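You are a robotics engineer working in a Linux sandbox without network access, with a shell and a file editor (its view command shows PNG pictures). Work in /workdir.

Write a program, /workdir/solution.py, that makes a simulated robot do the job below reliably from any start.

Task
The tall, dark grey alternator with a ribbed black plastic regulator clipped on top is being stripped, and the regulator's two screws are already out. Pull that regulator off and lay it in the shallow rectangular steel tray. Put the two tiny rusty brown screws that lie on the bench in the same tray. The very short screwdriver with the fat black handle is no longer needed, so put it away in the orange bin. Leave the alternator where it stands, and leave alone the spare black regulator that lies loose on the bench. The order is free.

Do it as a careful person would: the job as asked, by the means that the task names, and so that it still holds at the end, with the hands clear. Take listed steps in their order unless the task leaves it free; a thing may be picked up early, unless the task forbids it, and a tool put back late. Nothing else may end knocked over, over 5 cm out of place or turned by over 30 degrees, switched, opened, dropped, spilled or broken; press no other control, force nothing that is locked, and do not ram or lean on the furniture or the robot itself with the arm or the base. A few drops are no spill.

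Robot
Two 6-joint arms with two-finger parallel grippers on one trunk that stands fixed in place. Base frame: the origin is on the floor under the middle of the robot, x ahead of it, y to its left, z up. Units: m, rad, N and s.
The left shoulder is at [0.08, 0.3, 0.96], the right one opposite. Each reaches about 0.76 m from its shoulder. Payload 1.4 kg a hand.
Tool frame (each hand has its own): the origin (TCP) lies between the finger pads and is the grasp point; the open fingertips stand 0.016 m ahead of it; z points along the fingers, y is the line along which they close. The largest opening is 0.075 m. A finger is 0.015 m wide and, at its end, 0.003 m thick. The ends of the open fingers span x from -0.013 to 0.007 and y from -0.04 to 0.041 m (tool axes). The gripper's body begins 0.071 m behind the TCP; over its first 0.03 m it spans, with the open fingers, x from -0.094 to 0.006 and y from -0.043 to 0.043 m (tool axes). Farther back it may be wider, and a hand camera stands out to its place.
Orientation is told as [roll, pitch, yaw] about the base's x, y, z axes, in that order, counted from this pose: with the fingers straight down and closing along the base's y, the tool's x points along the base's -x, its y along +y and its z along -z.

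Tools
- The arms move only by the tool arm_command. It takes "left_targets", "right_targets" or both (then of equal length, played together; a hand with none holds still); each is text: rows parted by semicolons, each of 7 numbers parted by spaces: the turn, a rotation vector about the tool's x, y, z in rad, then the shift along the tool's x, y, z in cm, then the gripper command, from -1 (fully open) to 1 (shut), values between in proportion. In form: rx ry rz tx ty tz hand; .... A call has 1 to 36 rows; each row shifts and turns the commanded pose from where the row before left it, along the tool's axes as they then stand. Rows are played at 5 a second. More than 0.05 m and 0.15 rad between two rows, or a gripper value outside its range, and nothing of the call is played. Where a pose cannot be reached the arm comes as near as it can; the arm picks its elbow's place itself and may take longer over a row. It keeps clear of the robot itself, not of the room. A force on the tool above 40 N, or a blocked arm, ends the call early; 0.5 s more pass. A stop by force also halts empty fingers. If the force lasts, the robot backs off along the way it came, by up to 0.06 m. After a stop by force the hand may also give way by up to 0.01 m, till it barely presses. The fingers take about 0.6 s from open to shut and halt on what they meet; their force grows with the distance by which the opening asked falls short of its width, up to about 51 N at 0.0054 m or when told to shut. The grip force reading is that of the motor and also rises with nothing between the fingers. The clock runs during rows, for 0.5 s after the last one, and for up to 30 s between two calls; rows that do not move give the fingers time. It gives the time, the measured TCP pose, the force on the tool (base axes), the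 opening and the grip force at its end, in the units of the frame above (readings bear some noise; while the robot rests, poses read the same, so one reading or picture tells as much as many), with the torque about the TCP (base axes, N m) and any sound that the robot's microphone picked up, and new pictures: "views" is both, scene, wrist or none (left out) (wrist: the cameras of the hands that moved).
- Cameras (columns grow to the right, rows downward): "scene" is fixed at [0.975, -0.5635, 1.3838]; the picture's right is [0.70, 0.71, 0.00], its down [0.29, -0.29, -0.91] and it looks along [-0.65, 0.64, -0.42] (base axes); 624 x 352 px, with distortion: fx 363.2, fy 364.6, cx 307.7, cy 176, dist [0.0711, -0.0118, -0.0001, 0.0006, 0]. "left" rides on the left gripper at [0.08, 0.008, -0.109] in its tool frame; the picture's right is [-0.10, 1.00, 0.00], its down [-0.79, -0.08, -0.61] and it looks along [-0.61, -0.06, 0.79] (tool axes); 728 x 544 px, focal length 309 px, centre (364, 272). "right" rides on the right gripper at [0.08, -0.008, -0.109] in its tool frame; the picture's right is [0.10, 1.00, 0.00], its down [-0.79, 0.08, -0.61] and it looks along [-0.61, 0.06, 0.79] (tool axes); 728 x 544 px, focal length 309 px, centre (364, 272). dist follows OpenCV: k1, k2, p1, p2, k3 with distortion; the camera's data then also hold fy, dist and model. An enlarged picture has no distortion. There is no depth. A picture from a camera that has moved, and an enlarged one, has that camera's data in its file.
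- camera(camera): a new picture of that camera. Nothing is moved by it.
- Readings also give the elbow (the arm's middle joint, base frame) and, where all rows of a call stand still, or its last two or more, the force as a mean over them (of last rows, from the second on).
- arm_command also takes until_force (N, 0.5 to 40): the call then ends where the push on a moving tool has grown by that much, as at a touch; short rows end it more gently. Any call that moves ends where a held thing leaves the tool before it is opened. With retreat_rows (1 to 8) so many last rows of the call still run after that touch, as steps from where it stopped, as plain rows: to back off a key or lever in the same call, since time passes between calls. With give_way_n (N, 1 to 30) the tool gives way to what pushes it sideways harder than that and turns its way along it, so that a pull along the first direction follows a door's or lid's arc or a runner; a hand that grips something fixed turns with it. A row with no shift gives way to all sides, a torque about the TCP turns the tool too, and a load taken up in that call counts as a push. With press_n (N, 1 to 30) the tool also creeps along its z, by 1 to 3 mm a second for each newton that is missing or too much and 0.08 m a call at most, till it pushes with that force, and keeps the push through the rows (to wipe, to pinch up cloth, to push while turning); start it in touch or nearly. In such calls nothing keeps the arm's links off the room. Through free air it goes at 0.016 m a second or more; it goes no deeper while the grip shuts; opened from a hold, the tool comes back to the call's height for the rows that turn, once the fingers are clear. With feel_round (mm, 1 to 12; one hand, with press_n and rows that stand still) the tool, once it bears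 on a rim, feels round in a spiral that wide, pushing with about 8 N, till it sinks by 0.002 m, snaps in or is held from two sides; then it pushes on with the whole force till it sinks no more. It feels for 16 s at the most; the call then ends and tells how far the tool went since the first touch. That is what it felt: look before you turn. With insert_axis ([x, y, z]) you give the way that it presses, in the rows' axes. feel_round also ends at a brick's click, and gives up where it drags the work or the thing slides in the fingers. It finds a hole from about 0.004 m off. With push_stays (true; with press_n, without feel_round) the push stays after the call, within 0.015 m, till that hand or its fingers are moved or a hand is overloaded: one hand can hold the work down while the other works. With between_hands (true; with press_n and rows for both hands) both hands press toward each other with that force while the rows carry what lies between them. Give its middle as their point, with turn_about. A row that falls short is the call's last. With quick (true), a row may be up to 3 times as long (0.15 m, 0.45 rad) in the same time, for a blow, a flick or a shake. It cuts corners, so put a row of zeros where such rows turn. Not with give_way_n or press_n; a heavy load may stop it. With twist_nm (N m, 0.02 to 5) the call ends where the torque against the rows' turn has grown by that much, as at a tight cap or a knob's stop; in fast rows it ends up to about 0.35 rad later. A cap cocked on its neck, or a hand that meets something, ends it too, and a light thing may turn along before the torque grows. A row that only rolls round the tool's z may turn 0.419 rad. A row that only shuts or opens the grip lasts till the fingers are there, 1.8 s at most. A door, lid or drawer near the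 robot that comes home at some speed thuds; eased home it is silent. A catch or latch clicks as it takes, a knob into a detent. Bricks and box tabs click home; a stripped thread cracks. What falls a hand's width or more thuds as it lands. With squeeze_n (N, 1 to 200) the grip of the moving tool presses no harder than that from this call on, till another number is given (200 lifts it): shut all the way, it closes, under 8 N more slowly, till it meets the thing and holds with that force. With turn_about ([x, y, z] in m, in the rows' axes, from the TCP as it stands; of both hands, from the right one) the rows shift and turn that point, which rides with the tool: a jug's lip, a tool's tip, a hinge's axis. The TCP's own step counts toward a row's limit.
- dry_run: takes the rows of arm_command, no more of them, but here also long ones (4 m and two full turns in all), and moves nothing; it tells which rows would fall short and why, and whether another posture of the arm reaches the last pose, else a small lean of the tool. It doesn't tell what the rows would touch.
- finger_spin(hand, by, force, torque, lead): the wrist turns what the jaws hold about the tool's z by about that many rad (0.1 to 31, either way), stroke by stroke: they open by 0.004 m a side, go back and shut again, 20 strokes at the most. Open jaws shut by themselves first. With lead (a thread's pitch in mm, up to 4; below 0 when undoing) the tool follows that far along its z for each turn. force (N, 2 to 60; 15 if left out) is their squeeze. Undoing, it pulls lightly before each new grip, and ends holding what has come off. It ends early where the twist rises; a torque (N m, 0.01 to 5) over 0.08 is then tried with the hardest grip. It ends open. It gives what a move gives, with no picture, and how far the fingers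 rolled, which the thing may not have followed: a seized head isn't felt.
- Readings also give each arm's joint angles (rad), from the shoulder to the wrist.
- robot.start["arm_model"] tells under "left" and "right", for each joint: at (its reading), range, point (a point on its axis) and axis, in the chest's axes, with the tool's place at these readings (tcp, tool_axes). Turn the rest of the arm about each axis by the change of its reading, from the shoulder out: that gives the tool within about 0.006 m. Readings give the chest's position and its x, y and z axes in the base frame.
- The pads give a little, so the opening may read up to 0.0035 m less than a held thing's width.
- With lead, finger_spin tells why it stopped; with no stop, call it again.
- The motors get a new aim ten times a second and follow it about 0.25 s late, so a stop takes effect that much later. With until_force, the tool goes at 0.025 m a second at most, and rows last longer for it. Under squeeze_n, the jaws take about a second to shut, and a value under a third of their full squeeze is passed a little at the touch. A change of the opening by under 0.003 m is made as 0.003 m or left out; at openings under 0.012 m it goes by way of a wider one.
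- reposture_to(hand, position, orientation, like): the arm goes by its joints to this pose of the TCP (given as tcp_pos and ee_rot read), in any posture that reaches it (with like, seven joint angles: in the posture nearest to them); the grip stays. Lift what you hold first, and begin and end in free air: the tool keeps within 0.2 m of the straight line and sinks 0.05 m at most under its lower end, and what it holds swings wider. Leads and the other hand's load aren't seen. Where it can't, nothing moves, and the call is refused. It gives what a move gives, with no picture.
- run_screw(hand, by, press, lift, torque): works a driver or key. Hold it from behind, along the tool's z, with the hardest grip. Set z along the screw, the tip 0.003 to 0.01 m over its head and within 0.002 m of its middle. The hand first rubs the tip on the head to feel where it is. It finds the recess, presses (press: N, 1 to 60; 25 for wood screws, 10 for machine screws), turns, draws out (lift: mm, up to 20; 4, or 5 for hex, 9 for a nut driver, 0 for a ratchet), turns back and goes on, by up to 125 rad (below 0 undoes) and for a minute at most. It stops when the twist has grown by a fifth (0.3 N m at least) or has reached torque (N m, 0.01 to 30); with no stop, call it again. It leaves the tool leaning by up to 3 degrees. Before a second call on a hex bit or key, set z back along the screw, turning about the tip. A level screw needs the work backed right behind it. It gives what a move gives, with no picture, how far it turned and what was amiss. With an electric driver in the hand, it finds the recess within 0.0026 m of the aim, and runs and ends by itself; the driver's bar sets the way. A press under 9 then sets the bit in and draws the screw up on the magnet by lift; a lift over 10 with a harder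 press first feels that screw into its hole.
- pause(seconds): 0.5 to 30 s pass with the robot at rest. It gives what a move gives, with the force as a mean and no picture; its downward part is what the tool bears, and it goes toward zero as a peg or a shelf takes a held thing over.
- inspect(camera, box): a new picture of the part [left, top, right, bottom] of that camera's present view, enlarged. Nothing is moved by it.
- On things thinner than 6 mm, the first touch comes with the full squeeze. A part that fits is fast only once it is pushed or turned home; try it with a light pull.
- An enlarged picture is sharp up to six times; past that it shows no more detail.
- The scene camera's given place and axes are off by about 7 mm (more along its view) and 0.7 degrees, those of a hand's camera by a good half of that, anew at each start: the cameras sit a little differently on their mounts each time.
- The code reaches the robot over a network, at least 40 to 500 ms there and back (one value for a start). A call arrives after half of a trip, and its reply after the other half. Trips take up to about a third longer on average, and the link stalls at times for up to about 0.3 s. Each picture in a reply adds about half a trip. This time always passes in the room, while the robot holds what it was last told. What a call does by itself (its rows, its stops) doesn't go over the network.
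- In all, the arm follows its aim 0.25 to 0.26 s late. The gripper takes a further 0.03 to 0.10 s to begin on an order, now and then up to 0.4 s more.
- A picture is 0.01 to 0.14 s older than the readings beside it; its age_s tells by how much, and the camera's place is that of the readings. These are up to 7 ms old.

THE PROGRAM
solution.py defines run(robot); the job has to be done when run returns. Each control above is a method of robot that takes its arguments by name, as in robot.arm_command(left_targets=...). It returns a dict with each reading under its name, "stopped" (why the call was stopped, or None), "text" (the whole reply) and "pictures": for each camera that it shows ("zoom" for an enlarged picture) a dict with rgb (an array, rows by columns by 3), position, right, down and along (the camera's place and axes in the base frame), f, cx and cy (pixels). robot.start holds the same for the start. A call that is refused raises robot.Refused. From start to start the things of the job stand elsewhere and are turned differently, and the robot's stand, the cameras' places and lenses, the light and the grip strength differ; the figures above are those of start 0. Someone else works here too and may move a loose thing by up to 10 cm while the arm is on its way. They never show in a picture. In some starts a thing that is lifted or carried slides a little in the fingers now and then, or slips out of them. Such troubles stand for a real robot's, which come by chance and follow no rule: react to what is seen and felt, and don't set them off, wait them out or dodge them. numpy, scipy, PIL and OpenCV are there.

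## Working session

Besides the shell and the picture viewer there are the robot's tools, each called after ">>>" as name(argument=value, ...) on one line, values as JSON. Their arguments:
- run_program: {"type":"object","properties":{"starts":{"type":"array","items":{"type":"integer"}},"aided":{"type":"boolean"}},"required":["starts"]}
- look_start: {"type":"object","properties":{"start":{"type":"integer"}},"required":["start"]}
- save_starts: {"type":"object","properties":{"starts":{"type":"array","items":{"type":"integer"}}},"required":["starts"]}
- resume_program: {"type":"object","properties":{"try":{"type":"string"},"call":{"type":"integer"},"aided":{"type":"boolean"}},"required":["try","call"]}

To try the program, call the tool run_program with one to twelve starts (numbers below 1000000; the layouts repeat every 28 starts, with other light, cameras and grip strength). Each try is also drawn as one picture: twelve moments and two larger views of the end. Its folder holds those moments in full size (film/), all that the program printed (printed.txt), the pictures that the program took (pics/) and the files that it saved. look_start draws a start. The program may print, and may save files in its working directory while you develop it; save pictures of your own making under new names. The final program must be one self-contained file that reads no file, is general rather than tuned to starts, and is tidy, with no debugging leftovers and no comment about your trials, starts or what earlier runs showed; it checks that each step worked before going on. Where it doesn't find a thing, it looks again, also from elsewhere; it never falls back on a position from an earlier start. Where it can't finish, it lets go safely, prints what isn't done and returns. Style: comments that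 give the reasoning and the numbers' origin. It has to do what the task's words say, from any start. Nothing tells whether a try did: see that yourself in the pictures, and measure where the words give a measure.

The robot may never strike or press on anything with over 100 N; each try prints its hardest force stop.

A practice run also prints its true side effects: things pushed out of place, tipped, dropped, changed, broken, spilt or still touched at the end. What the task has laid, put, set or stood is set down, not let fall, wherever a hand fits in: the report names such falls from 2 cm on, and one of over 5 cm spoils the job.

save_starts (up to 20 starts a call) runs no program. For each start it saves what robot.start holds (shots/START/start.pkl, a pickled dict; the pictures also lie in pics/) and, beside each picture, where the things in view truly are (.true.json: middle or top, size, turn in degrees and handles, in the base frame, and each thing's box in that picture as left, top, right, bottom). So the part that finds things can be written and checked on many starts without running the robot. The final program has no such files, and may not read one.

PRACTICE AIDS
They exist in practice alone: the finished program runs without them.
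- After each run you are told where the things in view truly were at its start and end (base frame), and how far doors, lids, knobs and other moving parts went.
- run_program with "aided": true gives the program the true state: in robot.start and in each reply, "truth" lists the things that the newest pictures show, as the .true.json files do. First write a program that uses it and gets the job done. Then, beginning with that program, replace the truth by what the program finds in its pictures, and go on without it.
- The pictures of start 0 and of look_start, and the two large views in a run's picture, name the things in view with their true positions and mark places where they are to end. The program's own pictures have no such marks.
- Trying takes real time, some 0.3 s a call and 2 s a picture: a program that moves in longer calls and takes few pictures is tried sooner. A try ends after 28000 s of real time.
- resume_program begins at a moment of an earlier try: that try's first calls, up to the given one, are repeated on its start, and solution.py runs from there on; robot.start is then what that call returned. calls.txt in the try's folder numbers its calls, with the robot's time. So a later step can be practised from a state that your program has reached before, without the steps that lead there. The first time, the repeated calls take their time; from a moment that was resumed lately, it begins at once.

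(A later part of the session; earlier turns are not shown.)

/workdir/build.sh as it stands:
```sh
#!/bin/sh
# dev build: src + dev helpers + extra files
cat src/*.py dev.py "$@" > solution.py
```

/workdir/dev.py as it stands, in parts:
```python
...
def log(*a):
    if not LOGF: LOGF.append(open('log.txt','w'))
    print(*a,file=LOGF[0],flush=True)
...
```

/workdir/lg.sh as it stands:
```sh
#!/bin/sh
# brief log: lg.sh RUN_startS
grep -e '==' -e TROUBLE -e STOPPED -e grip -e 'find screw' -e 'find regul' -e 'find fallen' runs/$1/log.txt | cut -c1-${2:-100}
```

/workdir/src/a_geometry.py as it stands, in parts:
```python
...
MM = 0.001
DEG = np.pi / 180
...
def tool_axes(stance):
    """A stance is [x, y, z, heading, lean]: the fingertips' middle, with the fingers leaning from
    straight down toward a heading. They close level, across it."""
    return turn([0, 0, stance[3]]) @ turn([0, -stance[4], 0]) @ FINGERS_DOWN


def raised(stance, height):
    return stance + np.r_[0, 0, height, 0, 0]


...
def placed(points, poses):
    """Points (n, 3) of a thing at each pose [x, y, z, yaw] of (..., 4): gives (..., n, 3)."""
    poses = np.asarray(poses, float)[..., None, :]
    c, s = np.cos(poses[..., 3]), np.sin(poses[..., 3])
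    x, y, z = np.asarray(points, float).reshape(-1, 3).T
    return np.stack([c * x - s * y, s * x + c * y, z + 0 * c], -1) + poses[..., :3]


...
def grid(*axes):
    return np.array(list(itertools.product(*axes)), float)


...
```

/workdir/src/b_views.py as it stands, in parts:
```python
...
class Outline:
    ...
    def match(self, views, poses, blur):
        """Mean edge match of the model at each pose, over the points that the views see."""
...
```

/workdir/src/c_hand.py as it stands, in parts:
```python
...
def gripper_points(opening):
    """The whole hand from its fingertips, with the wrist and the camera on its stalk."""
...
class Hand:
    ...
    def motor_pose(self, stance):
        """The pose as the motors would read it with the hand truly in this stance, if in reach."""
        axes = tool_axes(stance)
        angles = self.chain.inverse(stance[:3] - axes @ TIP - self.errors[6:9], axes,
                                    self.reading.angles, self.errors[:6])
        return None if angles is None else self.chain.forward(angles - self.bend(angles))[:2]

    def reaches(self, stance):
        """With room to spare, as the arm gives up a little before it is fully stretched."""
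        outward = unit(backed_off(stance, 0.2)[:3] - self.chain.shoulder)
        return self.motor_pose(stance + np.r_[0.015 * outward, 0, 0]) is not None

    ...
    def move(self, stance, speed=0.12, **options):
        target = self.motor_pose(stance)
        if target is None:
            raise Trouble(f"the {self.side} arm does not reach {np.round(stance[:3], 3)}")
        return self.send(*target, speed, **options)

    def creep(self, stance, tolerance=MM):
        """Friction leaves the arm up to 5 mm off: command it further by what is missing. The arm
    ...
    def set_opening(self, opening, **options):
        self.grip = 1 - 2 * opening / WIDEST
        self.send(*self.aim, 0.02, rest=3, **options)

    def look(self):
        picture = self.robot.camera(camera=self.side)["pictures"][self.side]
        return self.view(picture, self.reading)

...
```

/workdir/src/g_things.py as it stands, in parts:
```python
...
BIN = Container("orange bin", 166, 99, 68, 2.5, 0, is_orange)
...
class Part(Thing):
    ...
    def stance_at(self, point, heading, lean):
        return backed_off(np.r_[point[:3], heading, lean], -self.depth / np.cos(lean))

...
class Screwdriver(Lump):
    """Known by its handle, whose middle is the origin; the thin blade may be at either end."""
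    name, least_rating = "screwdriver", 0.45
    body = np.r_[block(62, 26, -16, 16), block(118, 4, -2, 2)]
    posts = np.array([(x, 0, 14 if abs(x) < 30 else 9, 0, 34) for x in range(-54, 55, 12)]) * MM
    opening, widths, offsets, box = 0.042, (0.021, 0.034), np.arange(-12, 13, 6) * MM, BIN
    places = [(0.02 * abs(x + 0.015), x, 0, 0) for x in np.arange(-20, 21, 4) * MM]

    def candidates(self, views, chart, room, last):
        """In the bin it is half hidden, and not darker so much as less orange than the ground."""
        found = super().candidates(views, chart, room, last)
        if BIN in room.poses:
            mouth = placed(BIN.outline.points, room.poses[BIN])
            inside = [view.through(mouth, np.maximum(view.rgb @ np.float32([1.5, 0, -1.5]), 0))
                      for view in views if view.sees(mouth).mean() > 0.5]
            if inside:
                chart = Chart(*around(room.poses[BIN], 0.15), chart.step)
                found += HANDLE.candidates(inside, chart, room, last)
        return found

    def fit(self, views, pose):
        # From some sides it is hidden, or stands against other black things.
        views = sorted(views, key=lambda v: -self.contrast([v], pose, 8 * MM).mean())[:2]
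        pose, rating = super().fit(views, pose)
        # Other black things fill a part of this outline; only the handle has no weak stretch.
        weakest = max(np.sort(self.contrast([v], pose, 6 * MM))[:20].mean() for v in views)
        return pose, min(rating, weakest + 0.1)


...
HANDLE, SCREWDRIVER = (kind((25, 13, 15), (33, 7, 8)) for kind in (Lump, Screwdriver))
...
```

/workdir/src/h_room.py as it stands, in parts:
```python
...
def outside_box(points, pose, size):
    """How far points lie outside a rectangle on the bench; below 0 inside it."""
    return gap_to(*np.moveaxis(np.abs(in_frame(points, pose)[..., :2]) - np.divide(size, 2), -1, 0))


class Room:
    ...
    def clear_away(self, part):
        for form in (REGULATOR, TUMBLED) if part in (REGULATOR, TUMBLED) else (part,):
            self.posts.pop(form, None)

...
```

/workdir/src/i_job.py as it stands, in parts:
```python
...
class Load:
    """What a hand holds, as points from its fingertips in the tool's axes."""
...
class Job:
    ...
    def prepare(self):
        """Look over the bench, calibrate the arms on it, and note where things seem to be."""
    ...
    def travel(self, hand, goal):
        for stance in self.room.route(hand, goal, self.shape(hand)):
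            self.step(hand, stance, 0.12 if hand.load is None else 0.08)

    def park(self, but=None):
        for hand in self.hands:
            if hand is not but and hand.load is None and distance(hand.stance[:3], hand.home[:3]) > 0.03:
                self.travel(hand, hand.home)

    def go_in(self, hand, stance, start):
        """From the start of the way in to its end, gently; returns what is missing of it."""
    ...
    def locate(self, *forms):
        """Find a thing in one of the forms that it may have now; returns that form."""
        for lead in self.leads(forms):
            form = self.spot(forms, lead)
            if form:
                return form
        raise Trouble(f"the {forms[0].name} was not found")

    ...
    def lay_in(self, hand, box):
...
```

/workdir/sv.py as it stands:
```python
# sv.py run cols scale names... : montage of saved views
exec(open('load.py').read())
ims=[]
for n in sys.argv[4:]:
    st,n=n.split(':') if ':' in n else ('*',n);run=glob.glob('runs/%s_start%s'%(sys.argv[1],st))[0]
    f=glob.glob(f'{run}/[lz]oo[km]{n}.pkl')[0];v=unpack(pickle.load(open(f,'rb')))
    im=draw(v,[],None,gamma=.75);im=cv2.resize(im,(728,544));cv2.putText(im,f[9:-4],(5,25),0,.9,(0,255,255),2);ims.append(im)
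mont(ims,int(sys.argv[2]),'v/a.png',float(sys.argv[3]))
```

>>> run_program(starts=[8,9,11,12])

```text
start 8: the program ran to its end; ended at 168 s after 73 calls; force stops 0; side effects: none; picture: runs/017_start8/film.png
truly, at the start (base frame, m): worn regulator middle [0.548, 0.036, 1.022], turned -78.0 degrees; steel parts tray top [0.56, -0.125, 0.883], turned 0.0 degrees; steel parts tray middle [0.56, -0.125, 0.891], turned 0.0 degrees; regulator screw middle [0.47, -0.05, 0.886], turned -90.0 degrees; stubby screwdriver middle [0.595, 0.237, 0.896], turned -90.0 degrees; orange parts bin middle [0.54, -0.25, 0.915], turned 0.0 degrees; red test lead middle [0.451, 0.185, 0.831]; red tool tin middle [0.521, 0.413, 0.892], turned -19.0 degrees; cross bit middle [0.513, 0.424, 0.89], turned -105.0 degrees; black test lead middle [0.451, 0.154, 0.806]; red test probe middle [0.484, 0.151, 0.885], turned -22.0 degrees; multimeter dial middle [0.603, 0.312, 0.915], turned to 0.0 degrees (shut -100.0, open 100.0); digital multimeter middle [0.612, 0.313, 0.901], turned -86.0 degrees; red tin lid middle [0.541, 0.469, 0.892], turned to 180.0 degrees (shut 0.0, open 180.0); black test probe middle [0.519, 0.089, 0.885], turned -26.0 degrees; cross-peen hammer middle [0.51, -0.535, 0.894], turned -102.0 degrees
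truly, at the end (base frame, m): worn regulator middle [0.577, -0.125, 0.898], turned -92.0 degrees; steel parts tray top [0.56, -0.125, 0.883], turned 0.0 degrees; regulator screw middle [0.465, -0.167, 0.886], turned -79.0 degrees; steel parts tray middle [0.56, -0.125, 0.891], turned 0.0 degrees; regulator screw middle [0.47, -0.05, 0.886], turned -90.0 degrees; stubby screwdriver middle [0.595, 0.237, 0.896], turned -90.0 degrees; orange parts bin middle [0.54, -0.25, 0.915], turned 0.0 degrees; cross bit middle [0.513, 0.424, 0.89], turned -105.0 degrees; red tool tin middle [0.521, 0.413, 0.892], turned -19.0 degrees; red test probe middle [0.484, 0.151, 0.885], turned -22.0 degrees; cross-peen hammer middle [0.51, -0.535, 0.894], turned -102.0 degrees; red test lead middle [0.451, 0.185, 0.831]; multimeter dial middle [0.603, 0.312, 0.915], turned to 0.0 degrees (shut -100.0, open 100.0); red tin lid middle [0.541, 0.469, 0.892], turned to 180.0 degrees (shut 0.0, open 180.0); digital multimeter middle [0.612, 0.313, 0.901], turned -86.0 degrees; black test lead middle [0.451, 0.154, 0.806]
truly, parts that move: multimeter dial turns from -100 (shut) to 100 (open) degrees: 0 at the start, 0 to 0 on the way, 0 at the end; red tin lid turns from 0 (shut) to 180 (open) degrees: 180 at the start, 180 to 180 on the way, 180 at the end; wrench socket turns from 0 (shut) to 360 (open) degrees: 0 at the start, 0 to 0 on the way, 0 at the end; yellow hold button slides from 0 (shut) to 2 (open) mm: -0 at the start, -0 to -0 on the way, -0 at the end; wrench trigger slides from 0 (shut) to 7 (open) mm: -0 at the start, -0 to -0 on the way, -0 at the end; small bench drawer slides from 0 (shut) to 320 (open) mm: 0 at the start, 0 to 0 on the way, 0 at the end; wrench direction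 switch slides from -3 (shut) to 3 (open) mm: -3 at the start, -3 to -3 on the way, -3 at the end
PLAN ['regulator', 'right', '25', 'only']
DROP at [ 535.8   31.1 1032.4]

start 9: the program ran to its end; ended at 511 s after 214 calls; force stops 0; side effects: alternator regulator was dropped, not set down; worn regulator was let fall 16 cm into its place; picture: runs/017_start9/film.png
truly, at the start (base frame, m): worn regulator middle [0.498, 0.036, 1.022], turned -78.0 degrees; steel parts tray top [0.51, -0.125, 0.883], turned 0.0 degrees; steel parts tray middle [0.51, -0.125, 0.891], turned 0.0 degrees; stubby screwdriver middle [0.545, 0.237, 0.896], turned -90.0 degrees; orange parts bin middle [0.49, -0.25, 0.915], turned 0.0 degrees; red test lead middle [0.401, 0.185, 0.831]; black test lead middle [0.401, 0.154, 0.806]; red tool tin middle [0.471, 0.413, 0.892], turned -19.0 degrees; red test probe middle [0.434, 0.151, 0.885], turned -22.0 degrees; cross bit middle [0.463, 0.424, 0.89], turned -105.0 degrees; cross-peen hammer middle [0.46, -0.535, 0.894], turned -102.0 degrees; multimeter dial middle [0.553, 0.312, 0.915], turned to 0.0 degrees (shut -100.0, open 100.0); red tin lid middle [0.491, 0.469, 0.892], turned to 180.0 degrees (shut 0.0, open 180.0); digital multimeter middle [0.562, 0.313, 0.901], turned -86.0 degrees; black test probe middle [0.469, 0.089, 0.885], turned -26.0 degrees; small bench drawer middle [0.544, -0.225, 0.753], slid to 0.0 (shut 0.0, open 0.32)
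truly, at the end (base frame, m): worn regulator middle [0.498, -0.053, 0.89], turned 97.0 degrees; steel parts tray top [0.511, -0.127, 0.883], turned 0.0 degrees; regulator screw middle [0.401, -0.16, 0.886], turned -17.0 degrees; steel parts tray middle [0.511, -0.127, 0.891], turned 0.0 degrees; regulator screw middle [0.402, -0.001, 0.886], turned -173.0 degrees; stubby screwdriver middle [0.545, 0.237, 0.896], turned -90.0 degrees; orange parts bin middle [0.49, -0.25, 0.915], turned 0.0 degrees; red tool tin middle [0.471, 0.413, 0.892], turned -19.0 degrees; cross bit middle [0.463, 0.424, 0.89], turned -105.0 degrees; cross-peen hammer middle [0.46, -0.535, 0.894], turned -102.0 degrees; red test probe middle [0.434, 0.151, 0.885], turned -22.0 degrees; multimeter dial middle [0.553, 0.312, 0.915], turned to 0.0 degrees (shut -100.0, open 100.0); red test lead middle [0.401, 0.185, 0.831]; digital multimeter middle [0.562, 0.313, 0.901], turned -86.0 degrees; red tin lid middle [0.491, 0.469, 0.892], turned to 180.0 degrees (shut 0.0, open 180.0); wrench socket middle [0.637, 0.263, 1.07], turned to 0.0 degrees (shut 0.0, open 360.0)
truly, parts that move: multimeter dial turns from -100 (shut) to 100 (open) degrees: 0 at the start, 0 to 0 on the way, 0 at the end; red tin lid turns from 0 (shut) to 180 (open) degrees: 180 at the start, 180 to 180 on the way, 180 at the end; small bench drawer slides from 0 (shut) to 320 (open) mm: 0 at the start, 0 to 0 on the way, 0 at the end; wrench socket turns from 0 (shut) to 360 (open) degrees: 0 at the start, 0 to 0 on the way, 0 at the end; yellow hold button slides from 0 (shut) to 2 (open) mm: -0 at the start, -0 to -0 on the way, -0 at the end; wrench trigger slides from 0 (shut) to 7 (open) mm: -0 at the start, -0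 to -0 on the way, -0 at the end; battery release button slides from 0 (shut) to 2 (open) mm: -0 at the start, -0 to -0 on the way, -0 at the end; wrench direction switch slides from -3 (shut) to 3 (open) mm: -3 at the start, -3 to -3 on the way, -3 at the end
PLAN ['regulator', 'right', '130', 'only']
DROP at [ 489.4  -46.5 1046.4]
Not done: the regulator into the steel tray: no hand gets at the fallen regulator.

start 11: the program ran to its end; ended at 397 s after 247 calls; force stops 0; side effects: stubby screwdriver was dropped, not set down; stubby screwdriver was let fall 7 cm into its place; picture: runs/017_start11/film.png
truly, at the start (base frame, m): worn regulator middle [0.548, 0.036, 1.022], turned -78.0 degrees; steel parts tray top [0.56, -0.125, 0.883], turned 0.0 degrees; regulator screw middle [0.454, -0.138, 0.886], turned -144.0 degrees; steel parts tray middle [0.56, -0.125, 0.891], turned 0.0 degrees; regulator screw middle [0.47, -0.05, 0.886], turned -90.0 degrees; stubby screwdriver middle [0.595, 0.237, 0.896], turned -90.0 degrees; orange parts bin middle [0.54, -0.25, 0.915], turned 0.0 degrees; red test lead middle [0.451, 0.185, 0.831]; red tool tin middle [0.521, 0.413, 0.892], turned -19.0 degrees; black test lead middle [0.451, 0.154, 0.806]; red test probe middle [0.484, 0.151, 0.885], turned -22.0 degrees; digital multimeter middle [0.612, 0.313, 0.901], turned -86.0 degrees; red tin lid middle [0.541, 0.469, 0.892], turned to 180.0 degrees (shut 0.0, open 180.0); black test probe middle [0.519, 0.089, 0.885], turned -26.0 degrees; cross-peen hammer middle [0.51, -0.535, 0.894], turned -102.0 degrees; spare regulator middle [0.637, 0.166, 0.894], turned -138.0 degrees
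truly, at the end (base frame, m): worn regulator middle [0.577, -0.127, 0.898], turned -90.0 degrees; steel parts tray top [0.56, -0.125, 0.883], turned 0.0 degrees; regulator screw middle [0.512, -0.143, 0.89], turned -166.0 degrees; steel parts tray middle [0.56, -0.125, 0.891], turned 0.0 degrees; regulator screw middle [0.506, -0.013, 0.886], turned -89.0 degrees; stubby screwdriver middle [0.523, -0.25, 0.899], turned -89.0 degrees; orange parts bin middle [0.533, -0.251, 0.915], turned 0.0 degrees; red test probe middle [0.484, 0.151, 0.885], turned -22.0 degrees; red tool tin middle [0.521, 0.413, 0.892], turned -19.0 degrees; cross-peen hammer middle [0.51, -0.535, 0.894], turned -102.0 degrees; red test lead middle [0.451, 0.185, 0.831]; red tin lid middle [0.541, 0.469, 0.892], turned to 180.0 degrees (shut 0.0, open 180.0); digital multimeter middle [0.612, 0.313, 0.901], turned -86.0 degrees; black test lead middle [0.451, 0.154, 0.806]; black test probe middle [0.519, 0.089, 0.885], turned -26.0 degrees; wrench socket middle [0.687, 0.263, 1.07], turned to 0.0 degrees (shut 0.0, open 360.0)
truly, parts that move: red tin lid turns from 0 (shut) to 180 (open) degrees: 180 at the start, 180 to 180 on the way, 180 at the end; small bench drawer slides from 0 (shut) to 320 (open) mm: 0 at the start, 0 to 0 on the way, 0 at the end; multimeter dial turns from -100 (shut) to 100 (open) degrees: 0 at the start, 0 to 0 on the way, 0 at the end; wrench socket turns from 0 (shut) to 360 (open) degrees: 0 at the start, 0 to 0 on the way, 0 at the end; wrench direction switch slides from -3 (shut) to 3 (open) mm: -3 at the start, -3 to -3 on the way, -3 at the end; wrench trigger slides from 0 (shut) to 7 (open) mm: -0 at the start, -0 to -0 on the way, -0 at the end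; battery release button slides from 0 (shut) to 2 (open) mm: -0 at the start, -0 to -0 on the way, -0 at the end; yellow hold button slides from 0 (shut) to 2 (open) mm: -0 at the start, -0 to -0 on the way, -0 at the end
PLAN ['screwdriver', 'right', '290']
DROP at [ 519.6 -250.9  975.8]
Not done: the screw into the steel tray: no hand gets at the screw.

start 12: the program ran to its end; ended at 417 s after 244 calls; force stops 0; side effects: stubby screwdriver was dropped, not set down; stubby screwdriver was let fall 8 cm into its place; picture: runs/017_start12/film.png
truly, at the start (base frame, m): worn regulator middle [0.498, 0.036, 1.022], turned -78.0 degrees; steel parts tray top [0.51, -0.125, 0.883], turned 0.0 degrees; regulator screw middle [0.41, -0.162, 0.886], turned 36.0 degrees; steel parts tray middle [0.51, -0.125, 0.891], turned 0.0 degrees; regulator screw middle [0.406, -0.077, 0.886], turned 140.0 degrees; stubby screwdriver middle [0.545, 0.237, 0.896], turned -90.0 degrees; orange parts bin middle [0.49, -0.25, 0.915], turned 0.0 degrees; red test lead middle [0.401, 0.185, 0.831]; black test lead middle [0.401, 0.154, 0.806]; red test probe middle [0.434, 0.151, 0.885], turned -22.0 degrees; red tool tin middle [0.471, 0.413, 0.892], turned -19.0 degrees; cross bit middle [0.463, 0.424, 0.89], turned -105.0 degrees; cross-peen hammer middle [0.46, -0.535, 0.894], turned -102.0 degrees; multimeter dial middle [0.553, 0.312, 0.915], turned to 0.0 degrees (shut -100.0, open 100.0); red tin lid middle [0.491, 0.469, 0.892], turned to 180.0 degrees (shut 0.0, open 180.0); digital multimeter middle [0.562, 0.313, 0.901], turned -86.0 degrees
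truly, at the end (base frame, m): worn regulator middle [0.531, -0.125, 0.898], turned -89.0 degrees; steel parts tray top [0.51, -0.125, 0.883], turned 0.0 degrees; regulator screw middle [0.472, -0.14, 0.89], turned 51.0 degrees; steel parts tray middle [0.51, -0.125, 0.891], turned 0.0 degrees; regulator screw middle [0.46, -0.107, 0.89], turned 139.0 degrees; stubby screwdriver middle [0.484, -0.22, 0.9], turned 88.0 degrees; orange parts bin middle [0.484, -0.249, 0.915], turned 0.0 degrees; red tool tin middle [0.471, 0.413, 0.892], turned -19.0 degrees; cross bit middle [0.463, 0.424, 0.89], turned -105.0 degrees; cross-peen hammer middle [0.46, -0.535, 0.894], turned -102.0 degrees; red test probe middle [0.434, 0.151, 0.885], turned -22.0 degrees; multimeter dial middle [0.553, 0.312, 0.915], turned to 0.0 degrees (shut -100.0, open 100.0); red test lead middle [0.401, 0.185, 0.831]; digital multimeter middle [0.562, 0.313, 0.901], turned -86.0 degrees; wrench socket middle [0.637, 0.263, 1.07], turned to 0.0 degrees (shut 0.0, open 360.0); red tin lid middle [0.491, 0.469, 0.892], turned to 180.0 degrees (shut 0.0, open 180.0)
truly, parts that move: multimeter dial turns from -100 (shut) to 100 (open) degrees: 0 at the start, 0 to 0 on the way, 0 at the end; red tin lid turns from 0 (shut) to 180 (open) degrees: 180 at the start, 180 to 180 on the way, 180 at the end; wrench socket turns from 0 (shut) to 360 (open) degrees: 0 at the start, 0 to 0 on the way, 0 at the end; wrench trigger slides from 0 (shut) to 7 (open) mm: -0 at the start, -0 to -0 on the way, -0 at the end; yellow hold button slides from 0 (shut) to 2 (open) mm: -0 at the start, -0 to -0 on the way, -0 at the end; battery release button slides from 0 (shut) to 2 (open) mm: -0 at the start, -0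 to -0 on the way, -0 at the end; wrench direction switch slides from -3 (shut) to 3 (open) mm: -3 at the start, -3 to -3 on the way, -3 at the end; small bench drawer slides from 0 (shut) to 320 (open) mm: 0 at the start, 0 to 0 on the way, 0 at the end
PLAN ['screwdriver', 'right', '290']
DROP at [ 471.  -249.1  989. ]
Not done: the screwdriver into the orange bin: the right hand finds no clear way.
```

```bash
cd /workdir && sed -i "s/-e grip/-e grip -e DROP/" lg.sh; ./lg.sh 017_start11 70; echo; sed -n '/DROP/,$p' runs/017_start11/log.txt | grep -v -e creep -e 'find [so][tr]' | head -50 | cut -c1-130
```

```text
  find regulator on the alternator 14 0.24 [ 533   30 1022] 12 | 0.10 
  find screwdriver 14 0.77 [578 235 895] -1 | 0.31 [614 166 895] -58 |
  find screw 14 0.91 [468 -53 887] 0 | 0.87 [ 451 -142  887] 0 | 0.38 
  find screw 14 0.87 [ 451 -142  887] 0 | 0.38 [627 -80 887] 0 | 0.35 
== screw
  find screw 3 1.35 [467 -53 887] 0 | 0.21 [426  58 887] 0 | 0.19 [616
  find screw 1 0.42 [494 -24 887] 0 | 0.29 [508 -17 887] 0 | 0.18 [520
  find screw 3 0.77 [502 -18 887] 0 | 0.33 [594 -79 887] 0 | 0.26 [621
TROUBLE the right hand finds no room at the screw
== screw
  find screw 3 1.24 [503 -17 887] 0 | 0.36 [627 -80 887] 0 | 0.33 [599
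TROUBLE no hand gets at the screw
== screw
  find screw 3 1.18 [503 -17 887] 0 | 0.35 [629 -79 887] 0 | 0.22 [589
TROUBLE no hand gets at the screw
== screw
  find screw 3 1.34 [ 451 -141  887] 0
  find screw 1 1.29 [ 452 -140  887] 0 | 0.52 [ 518 -179  887] 0 | 0.2
  grip 8.7 [ 0.  -0.1  2.9]
== screw
  find screw 3 0.90 [ 511 -145  887] -0 | 0.21 [634 -81 887] -0 | 0.16
== screwdriver
  find screwdriver 3 1.04 [579 236 895] 0 | 1.04 [579 235 895] 0 | 0.1
  find screwdriver 1 1.09 [576 237 895] 0 | 1.08 [576 236 895] -1 | 1.
  grip 25.9 [-4.5  1.4  0.1]
== screwdriver
  find screwdriver 3 0.99 [463 -48 895] -10 | 0.98 [463 -48 895] -10 |
  find screwdriver 1 0.77 [461 -47 895] -8 | 0.76 [460 -47 895] -8 | 0
  grip 25.7 [-0.9 -0.6  1.8]
DROP at [ 519.6 -250.9  975.8]
TROUBLE the screwdriver slipped out of the fingers
== screwdriver
  find screwdriver 3 0.74 [ 503 -259  895] -11 | 0.74 [ 503 -259  895]
  find screwdriver 1 0.10 [ 507 -262  895] -10 | 0.09 [ 517 -249  895]
  find screwdriver 3 1.18 [ 503 -259  895] -12 | 1.18 [ 504 -260  895]
  grip 25.7 [4.1 0.7 1.9]
== screwdriver
  find screwdriver 3 1.18 [ 508 -252  895] 1 | 1.18 [ 508 -253  895] 1
== regulator
  find regulator on the alternator 3 0.53 [ 531   29 1021] 12 | 0.53 [
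  find regulator on the alternator 1 0.51 [ 533   29 1020] 12 | 0.13 [
  grip 40.6 [2.9 4.3 1.3]
== regulator
  find regulator 3 0.66 [ 559 -130  896] -0 | 0.66 [ 559 -130  896] -0
== screw
  find screw 3 1.25 [504 -17 887] 0 | 0.30 [645  61 887] 0 | 0.22 [623
TROUBLE no hand gets at the screw
== screw
  find screw 3 1.17 [503 -17 887] 0 | 0.23 [629  -5 887] 0 | 0.22 [634
TROUBLE no hand gets at the screw
== screw
  find screw 3 1.34 [ 510 -146  887] 0 | 0.22 [ 671 -215  887] 0 | 0.2
== screwdriver
  find screwdriver 3 1.15 [ 508 -252  895] -0 | 1.15 [ 508 -252  895] 
== regulator
  find regulator 3 0.65 [ 558 -130  896] 0 | 0.65 [ 558 -130  896] 0 |

DROP at [ 519.6 -250.9  975.8]
TROUBLE the screwdriver slipped out of the fingers
== screwdriver
  stance right (array([ 491.9, -272.6,  998. ,   36.1,   20. ]), 'room 54.2')
   step right [ 491.9 -272.6  998.    36.1   20. ] [-0.5  2.5 -7.3] 0.0 [ 1.6  1.1 -1.8]
   look34 right
  stance right (array([ 484.9, -254.4,  998. ,    6.1,   20. ]), 'room 55.0')
   step right [ 484.9 -254.4  998.     6.1   20. ] [ 0.8 -0.7 -5.1] 0.0 [-3.2 -2.  -2.7]
   look35 right
  stance right (array([ 487.9, -235.2,  998. ,  -23.9,   20. ]), 'room 55.2')
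   step right [ 487.9 -235.2  998.   -23.9   20. ] [-0.4 -1.3  1.7] 0.0 [-5.1 -2.4 -2.3]
   look36 right
  find screwdriver 3 0.74 [ 503 -259  895] -11 | 0.74 [ 503 -259  895] -10 | 0.43 [ 503 -260  895] -12
  stance right (array([ 500.4, -258.9,  886.6,  -11. ,   24. ]), 'room 1.2')
  stance right (array([ 500.4, -258.9,  886.6,  -11. ,   24. ]), 'room 1.2')
   step right [ 484.4 -255.8  923.2  -11.    24. ] [ 0.3  2.7 -4.8] 42.1 [8.6 2.2 1.6]
   look37 right
  find screwdriver 1 0.10 [ 507 -262  895] -10 | 0.09 [ 517 -249  895] -57 | 0.04 [ 524 -227  895] 14
  stance right (array([ 468.6, -243.6,  998. ,  -24.7,   20. ]), 'room 49.8')
   step right [ 468.6 -243.6  998.   -24.7   20. ] [-1.1 -0.2  0.9] 42.1 [-6.4 -2.8 -4.5]
   look38 right
  stance right (array([ 474.4, -262. , 1000.9,    5.3,   15. ]), 'room 54.6')
   step right [ 474.4 -262.  1000.9    5.3   15. ] [-0.9  2.5  1.4] 42.1 [-9.2 -0.6 -4.8]
   look39 right
  stance right (array([ 472. , -281.1,  998. ,   35.3,   20. ]), 'room 49.7')
   step right [ 472.  -281.1  998.    35.3   20. ] [-0.   2.5 -4.5] 42.1 [10.   1.5  4.5]
   look40 right
  find screwdriver 3 1.18 [ 503 -259  895] -12 | 1.18 [ 504 -260  895] -13 | 0.49 [ 514 -262  895] -10
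  route 22 2
   step right [ 481.6 -260.9  948.8   -0.7   23. ] [ 0.4 -0.5 -3.2] 42.1 [8.3 0.6 2.5]
   step right [ 484.4 -255.8  923.2  -11.    24. ] [0.8 0.1 1.1] 42.1 [1.9 0.2 2.5]
  grip 25.7 [4.1 0.7 1.9]
   lift [-2.6 -0.9 -6.9] 25.7 [-3.1 -1.  -1.5]
  stance right (array([ 508.7, -254.5,  889.8,    0. ,   19.5]), 'room 4.9')
  route 75 4
   step right [ 497.8 -259.8  916.3   33.    23.1] [-3.   2.6 -0.8] 25.7 [-8.6 -1.1 -2.3]
   step right [ 502.5 -257.5  943.5   38.1   21.6] [-1.8 -0.4 -0.7] 25.7 [-4.5  0.5 -3.5]
   step right [ 502.5 -257.5  953.5   38.1   21.6] [-2.3 -0.4 -1.6] 25.7 [-7.  -0.7 -4.2]
   step right [ 508.7 -254.5  979.8    0.    19.5] [-1.3 -1.3  0.2] 25.7 [-2.5 -1.9 -1.7]
   look41 right
   step right [ 508.7 -254.5  979.8    0.    19.5] [-0.1  0.1  2.8] 35.6 [-5.7 -1.4 -2.5]
== screwdriver
  stance right (array([ 483.7, -275.1,  998. ,   35.9,   20. ]), 'room 49.9')
   step right [ 483.7 -275.1  998.    35.9   20. ] [-0.   0.6 -5. ] 35.6 [10.   1.5  3.8]
   look42 right
  stance right (array([ 476.8, -256.9,  998. ,    5.9,   20. ]), 'room 53.5')
   step right [ 476.8 -256.9  998.     5.9   20. ] [ 0.6 -1.  -4.7] 35.6 [-1.3 -1.2 -1.7]
   look43 right
  stance right (array([ 479.8, -237.7,  998. ,  -24.1,   20. ]), 'room 50.7')
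   step right [ 479.8 -237.7  998.   -24.1   20. ] [-1.1 -1.9  1.7] 35.6 [-6.4 -1.8 -3.4]
```

```bash
cd /workdir && sed -n '/DROP/,$p' runs/017_start12/log.txt | grep -v -e creep -e 'find [so][tr]' | head -40 | cut -c1-130;  sed -n '/DROP/,$p' runs/017_start9/log.txt | grep -e find -e TROU -e stance | grep -v -e 'find [so][tr]' | head -24 | cut -c1-110
```

```text
DROP at [ 471.  -249.1  989. ]
TROUBLE the screwdriver slipped out of the fingers
== screwdriver
  stance right (array([ 451.3, -265.1, 1000. ,   37.2,   15. ]), 'room 59.7')
   step right [ 451.3 -265.1 1000.    37.2   15. ] [ 2.8  2.8 -3.7] 0.0 [8.  1.2 3. ]
   look32 right
  stance right (array([ 445.7, -251.5, 1000. ,    7.2,   15. ]), 'room 62.3')
   step right [ 445.7 -251.5 1000.     7.2   15. ] [ 1.4 -0.4 -3.1] 0.0 [9.2 0.4 4.2]
   look33 right
  stance right (array([ 447.7, -236.9, 1000. ,  -22.8,   15. ]), 'room 59.6')
   step right [ 447.7 -236.9 1000.   -22.8   15. ] [-0.2 -0.6  0.9] 0.0 [-8.4 -2.6 -4.6]
   look34 right
  find screwdriver 3 0.72 [ 468 -220  894] -4 | 0.45 [ 469 -221  894] 1 | 0.41 [ 466 -221  894] -2
  stance right (array([ 472.7, -220.1,  885.7,   -4.3,   32. ]), 'room 1.8')
  stance right (array([ 472.7, -220.1,  885.7,   -4.3,   32. ]), 'room 1.8')
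  route 1220 3
   step right [ 432.4 -212.6  961.5   -2.5   33.7] [ 1.6 -0.4 -1.8] 42.3 [4.7 2.2 0.9]
   step right [ 442.2 -214.6  931.5   -2.5   33.7] [1.  2.9 5. ] 42.3 [-0.9  1.2  2.8]
   step right [ 451.6 -218.5  919.6   -4.3   32. ] [-5.8  1.1 -1.9] 42.3 [-4.3  0.  -0.2]
   look35 right
  find screwdriver 1 0.16 [ 596 -382  894] 74 | 0.14 [ 477 -220  894] -3 | 0.09 [ 467 -189  894] -1
  stance right (array([ 440.8, -210.5, 1000. ,  -18.9,   15. ]), 'room 54.5')
TROUBLE the right hand finds no clear way
== screwdriver
  stance right (array([ 440.8, -210.5, 1000. ,  -18.9,   15. ]), 'room 54.5')
TROUBLE the right hand finds no clear way
== regulator
  stance right (array([ 454.6,  -39.2, 1097.6,   68.2,   45. ]), 'room 78.6')
  route 60 3
   step right [ 446.2 -210.8  934.4   -0.7   32. ] [-1.3 -3.6 -7.8] 42.3 [ 4.1 -0.4 -1.3]
   step right [ 447.1 -191.   964.4    7.3   33.5] [-0.4 -2.5 -6.6] 42.3 [-1.3 -2.  -2.4]
   step right [ 454.6  -39.2 1097.6   68.2   45. ] [ 0.3 -2.8  1.9] 42.3 [-8.1 -3.4 -6.7]
   look36 right
  stance right (array([ 427.9,  -10.7, 1104.1,   38.2,   40. ]), 'room 88.4')
   step right [ 427.9  -10.7 1104.1   38.2   40. ] [-0.3 -1.1  1.8] 42.3 [-0.5 -0.7  0. ]
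   look37 right
  stance right (array([ 406.5,   21.9, 1097.6,    8.2,   45. ]), 'room 89.4')
   step right [ 406.5   21.9 1097.6    8.2   45. ] [-1.  -1.4  1.8] 42.3 [-0.3 -3.4 -2.3]
   look38 right
  find regulator on the alternator 3 0.48 [ 481   32 1022] 12 | 0.48 [ 481   32 1022] 12 | 0.09 [ 529   34 1017] 183
TROUBLE the regulator slipped out of the fingers
  stance right (array([ 452. ,  -43.3, 1099.5,   68. ,   45. ]), 'room 80.1')
  stance right (array([ 425.4,  -14.7, 1105.9,   38. ,   40. ]), 'room 88.1')
  stance right (array([ 404.1,   18. , 1099.5,    8. ,   45. ]), 'room 86.7')
  find regulator on the alternator 3 0.13 [ 399  -76 1022] 80 | 0.11 [ 633  154 1024] -157 | 0.08 [ 537   34 1
  stance right (array([438.2, -47.4, 998.4,   0.8,  25. ]), 'room 38.1')
  stance right (array([ 452.4,  -66. , 1002. ,   30.8,   20. ]), 'room 40.7')
  stance right (array([462. , -87.3, 998.4,  60.8,  25. ]), 'room 58.8')
  find regulator 3 0.25 [479 -58 894] 9 | 0.13 [377 -76 904] 101 | 0.09 [479  -6 902] 28
  find fallen regulator 3 0.24 [588 -30 897] -62 | 0.21 [600 -11 897] 51 | 0.20 [503 -33 897] -37
  find regulator 14 0.20 [481 -58 893] 7 | 0.13 [489 -47 900] 20 | 0.10 [528 233 906] 182
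  stance right (array([457.4, -98.7, 992.9,  59.9,  25. ]), 'room 69.3')
  stance right (array([448.1, -77.2, 996.6,  29.9,  20. ]), 'room 49.2')
  stance right (array([434.3, -58.4, 992.9,  -0.1,  25. ]), 'room 46.4')
  find regulator 3 0.24 [478 -58 897] 7 | 0.11 [496 -37 904] -2 | 0.10 [474 -27 897] 18
  find fallen regulator 3 0.21 [503 -31 897] -42 | 0.19 [468   9 897] -53 | 0.17 [ 416 -145  897] 84
  find fallen regulator 14 0.12 [574 161 897] -47 | 0.06 [616 117 897] -80 | 0.05 [679 -96 897] -69
  stance right (array([ 468.6, -124.3, 1002. ,   -9.2,   20. ]), 'room 79.2')
  stance right (array([ 470.6, -143.6, 1002. ,   20.8,   20. ]), 'room 75.6')
  stance right (array([ 482. , -159.4, 1002. ,   50.8,   20. ]), 'room 64.3')
  find regulator 3 0.22 [478 -60 898] 8 | 0.20 [480 -60 894] 7 | 0.17 [535 -63 908] -29
  find fallen regulator 3 0.26 [499 -64 897] 24 | 0.24 [590 -28 897] -70 | 0.23 [506 -37 897] -34
  stance right (array([ 460.7, -241.3, 1004.9,  -23.7,   15. ]), 'room 63.0')
  stance right (array([ 458.5, -255.9, 1004.9,    6.3,   15. ]), 'room 67.7')
```

```bash
cd /workdir && sed -n '/look41/,/look42/p' runs/017_start11/log.txt | cut -c1-130; grep -n -i -e "left the tool" -e thud -e sound runs/01[367]_start*/calls.txt runs/01[367]_start*/log.txt runs/013*/printed.txt | cut -c1-170 | head -20; tail -3 runs/016_start7/calls.txt | cut -c1-200
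```

```text
   look41 right
  find orange bin 1 0.73 [ 530 -254  947] 0 | 0.73 [ 530 -254  947] 0 | 0.38 [ 508 -254  947] 0
   creep [ 0.3  0.  -8.3] [ 0.4 -0.7 -0.5] [ 2.7 -1.   1.7]
   creep [-0.1 -0.2 -3. ] [ 0.3 -1.  -2.1] [2.8 1.  0.2]
   creep [-0.2 -0.2 -0.8] [ 0.1 -0.9 -2.5] [ 2.2 -0.9  0.1]
   step right [ 508.7 -254.5  979.8    0.    19.5] [-0.1  0.1  2.8] 35.6 [-5.7 -1.4 -2.5]
== screwdriver
  stance right (array([ 483.7, -275.1,  998. ,   35.9,   20. ]), 'room 49.9')
   step right [ 483.7 -275.1  998.    35.9   20. ] [-0.   0.6 -5. ] 35.6 [10.   1.5  3.8]
   look42 right
runs/013_start4/log.txt:114:stopped in row 5 (left hand): the held thing left the tool; the commanded pose is now the measured one
runs/016_start4/log.txt:487:STOPPED stopped in row 1 (right hand): the held thing left the tool; the commanded pose is now the measured one 693.0
runs/016_start7/log.txt:267:STOPPED stopped in row 11 (right hand): the held thing left the tool; the commanded pose is now the measured one 377.1
484 958.5 s arm_command
485 958.7 s camera
486 966.7 s arm_command
```

View /workdir/runs/017_start11/film.png

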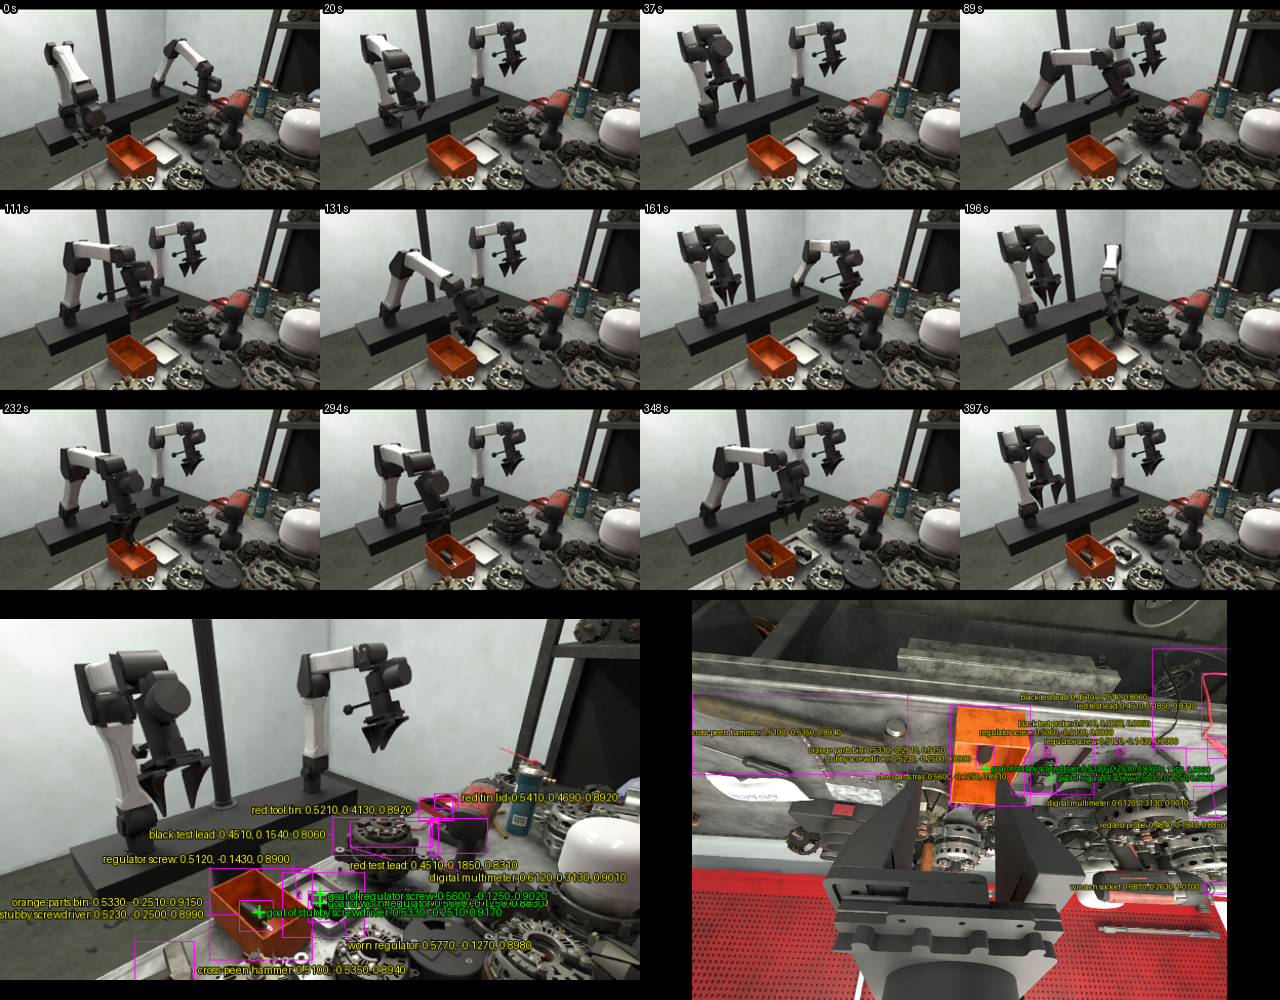

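```bash
cd /workdir && sed -n '255,270p' runs/016_start7/log.txt | cut -c1-150; echo; sed -n '478,492p' runs/016_start4/log.txt | cut -c1-150; echo; sed -n '106,117p' runs/013_start4/log.txt | cut -c1-150; ls runs; cat runs/016_start7/printed.txt
```

```text
   look38 right
  find steel tray 1 0.55 [633 -83 900] -0 | 0.55 [633 -83 900] -0 | 0.25 [511 -65 900] -88
  find orange bin 1 0.28 [ 587 -195  947] 2 | 0.28 [ 587 -195  947] 2 | 0.25 [ 592 -194  947] 3
  find screwdriver 1 0.86 [510  -4 895] 9 | 0.83 [511  -3 895] 10 | 0.14 [548 -64 895] -61
   sideways 0.9
   creep [  6.2   0.  -10.4] [ 1.6  0.2 -3.3] [-4.8 -3.3 -0.1]
   creep [ 1.8  0.9 -3. ] [ 2.4  1.  -1.9] [-6.4 -4.  -1.3]
   creep [-0.5 -0.6  0.5] [ 1.6  0.3 -1.1] [-6.3 -4.2 -1.9]
  grip 25.9 [-5.5 -3.4  0.4]
   lift [-0.9 -0.7 -5.4] 25.9 [-4.8 -3.4 -3.1]
  stance right (array([ 576.2, -196.2,  892.4,   -0.5,   26.9]), 'room 2.6')
  route 64 2
STOPPED stopped in row 11 (right hand): the held thing left the tool; the commanded pose is now the measured one 377.1
   step right [ 562.9 -152.3  987.2    1.6   27.9] [2.  3.1 5.6] 0.0 [2.5 0.3 1.5]
TROUBLE the screwdriver slipped out of the fingers
== screwdriver

   creep [  5.4  -6.  -12.1] [ 0.2 -4.5 -5.7] [0.  0.  1.6]
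   creep [-0.  -1.8 -9.5] [-0.4 -4.6 -6.5] [ 0.2 -0.5  2.8]
   creep [ 0.   0.2 -6.4] [-0.4 -4.2 -6.2] [0.  0.8 3. ]
   creep [-0.6 -0.3 -4. ] [-0.8 -4.8 -6.4] [-1.9  0.9  2.6]
   creep [ 0.3  0.4 -0.6] [-0.6 -4.2 -5.5] [-0.1  0.4  2.3]
  grip 25.8 [-0.9 -0.4  1.4]
   lift [ 1.8  0.8 -2.5] 11.9 [ 2.2 -0.1 -3.3]
  stance right (array([ 484.1, -299.1,  900.2,    0.2,   20.6]), 'room 12.3')
  route 96 3
STOPPED stopped in row 1 (right hand): the held thing left the tool; the commanded pose is now the measured one 693.0
   step right [ 424.8 -105.6  933.3   -6.9   38.5] [ -6.1  18.8 -12. ] 0.0 [-0.7  0.1 -2. ]
TROUBLE the screwdriver slipped out of the fingers
== screwdriver
  stance right (array([ 398.4, -110.8, 1003.3,   61.3,   15. ]), 'room 64.6')
   step right [ 398.4 -110.8 1003.3   61.3   15. ] [-1.9  0.1  1.5] 0.0 [2.2 0.1 0.7]

right_wrist_torque: [-0.05, -0.02, -0.01]
right_opening: 0.0207
right_grip_force: 0.0
right_joint angles: [0.002, -0.093, 0.0, 1.522, 1.288, 1.59, 0.051]
right_elbow: [0.0549, -0.2999, 1.2231]
left joints allow a turn about the tool's z of: [2.094, -2.094]
chest position: [-0.0001, -0.0001, 0.9599]
chest axes: [[1.0, 0.0, 0.0], [0.0, 1.0, 0.0], [0.0, 0.0, 1.0]]
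stopped in row 5 (left hand): the held thing left the tool; the commanded pose is now the measured one
   step left [401.5  60.6 916.7 -45.3  32.5] [67.3 80.4  0. ] 0.0 [-2.8  1.2 -0.6]
TROUBLE it slipped out of the fingers
   look15 left
003_start0
004_start0
005_start0
005_start28
005_start5
005_start56
006_start28
007_start28
007_start3
008_start28
008_start3
009_start10
009_start2
009_start4
009_start6
010_start28
011_start28
012_start28
013_start0
013_start1
013_start2
013_start3
013_start4
013_start5
014_start2
014_start3
014_start4
015_start0
015_start1
015_start10
015_start2
015_start5
015_start6
016_start13
016_start4
016_start7
017_start11
017_start12
017_start8
017_start9
Not done: the screwdriver into the orange bin: the screwdriver was not found.
```

```bash
cd /workdir && cat > holds.py <<'E'
import re,sys,glob
for f in sorted(sum([glob.glob(f'runs/{a}*/log.txt') for a in sys.argv[1:]],[])):
    out=[];cur=None
    for l in open(f):
        m=re.match(r'\s+grip (\S+)',l)
        if m: cur=[float(m[1])];out.append(cur);continue
        m=re.match(r'\s+(lift|step).*\] (\d+\.\d) \[',l)
        if m and cur is not None:
            o=float(m[2])
            if o>cur[0]+6: cur=None
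            else:
                cur.append(o)
                if o<1: cur=None
    print(f[5:-8],' | '.join('%.1f'%c[0]+(' ->'+' '.join('%.1f'%x for x in c[1:]) if max(c)-min(c)>.6 else '') for c in out))
E
python3 holds.py 013 014 016 017; python3 sv.py 016 3 0.6 7:33 7:34 7:38 4:94 4:95 4:99
```

```text
013_start0 8.6 | 8.6 | 25.9 | 26.5 | 40.7
013_start1 3.1 | 8.6 | 26.0 | 26.0 | 40.8
013_start2 0.0
013_start3 8.8 | 8.5 | 26.0 | 25.7
013_start4 8.8 | 8.8 | 25.8 ->25.8 0.0
013_start5 9.0 | 8.8 | 25.9 | 26.2 | 40.8
014_start2 8.8 | 8.8 | 25.6 | 26.0 | 40.8
014_start3 8.5 | 8.8 | 25.5 | 25.5 | 40.8 | 5.3
014_start4 
016_start13 8.8 | 8.8 | 25.9 | 25.5 | 40.9
016_start4 8.5 | 8.8 | 25.8 | 25.8 ->11.9 0.0 | 25.8 | 40.8
016_start7 14.9 | 8.6 | 8.9 | 25.9 | 25.9 ->25.9 0.0 | 40.8
017_start11 8.7 | 25.9 | 25.7 ->25.7 25.7 25.7 25.7 0.0 | 25.7 | 40.6
017_start12 8.8 | 8.8 | 25.7 | 25.7 ->25.7 25.7 25.7 25.7 0.0 | 40.8
017_start8 40.7 | 40.7
017_start9 40.8
```

View /workdir/v/a.png

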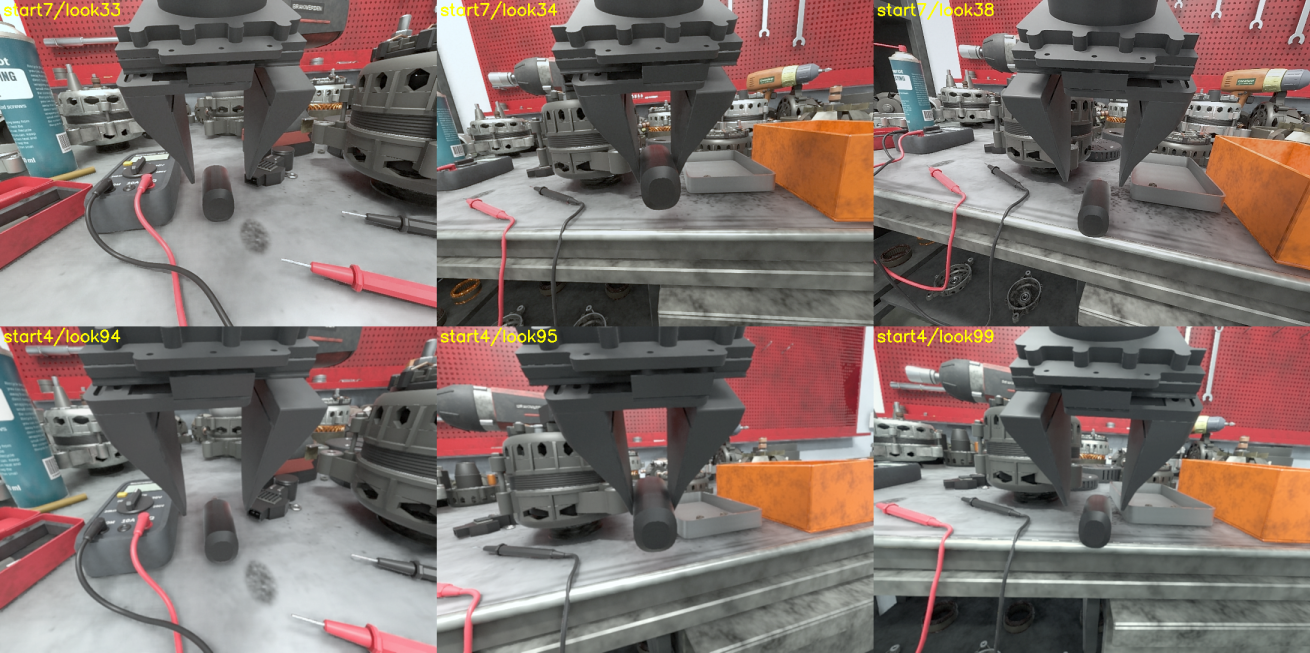

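```bash
cd /workdir && awk '$2>370 && $2<385' runs/016_start7/calls.txt; head -3 runs/016_start7/calls.txt
cat > exp_res.py <<'E'

def run(robot):
    job=Job(robot);job.prepare();room=job.room;hand=job.hands[1]
    job.locate(SCREWDRIVER);pose=room.poses[SCREWDRIVER];print(pose*1e3,room.poses[BIN]*1e3)
    best=[]
    for op in (.034,.04,.046):
      sh=gripper_points(op)
      for x,y,turned,lean,dz in grid(np.arange(0,31,6)*MM,(-.005,0,.005),np.arange(-30,41,10)*DEG,np.arange(8,40,4)*DEG,(0,.004)):
        if op<.028+2*abs(y)+.015*abs(np.tan(turned)): continue
        st=raised(SCREWDRIVER.stance_at(placed([(x,y,0)],pose)[0],pose[3]+turned,lean),dz)
        pts=st[:3]+sh@tool_axes(st).T;low=pts[:,2]<room.bench+BIN.height
        over=outside_box(pts[low],room.poses[BIN],BIN.size-.005).max()
        best.append((over,op,st,x,y,turned/DEG,lean/DEG))
    best.sort(key=lambda b:b[0])
    b=next(b for b in best if hand.reaches(b[2]) and hand.motor_pose(raised(b[2],.075)));print(b)
    hand.set_opening(b[1]);st=b[2];top=raised(st,.075)
    job.travel(hand,top);hand.creep(top);print(job.go_in(hand,st,top));hand.set_opening(0,squeeze_n=200);print(hand.reading.opening)
    hand.load=Load(SCREWDRIVER,SCREWDRIVER.body,pose,hand.stance);room.clear_away(SCREWDRIVER)
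    hand.move(raised(top,.015),.04);print(hand.reading.opening);hand.look()
    job.lay_in(hand,BIN);job.park()
E
sed -i 's/^    opening, widths, offsets, box = 0.042, (0.021, 0.034), np.arange(-12, 13, 6) \* MM, BIN/&/' src/g_things.py; ./build.sh exp_res.py
```

```text
179 371.3 s arm_command
180 372.9 s arm_command
181 377.1 s arm_command
182 378.7 s arm_command
183 380.3 s arm_command
184 380.5 s camera
185 382.9 s arm_command
186 383.2 s camera
1 1.9 s arm_command
2 3.9 s arm_command
3 5.6 s arm_command
```

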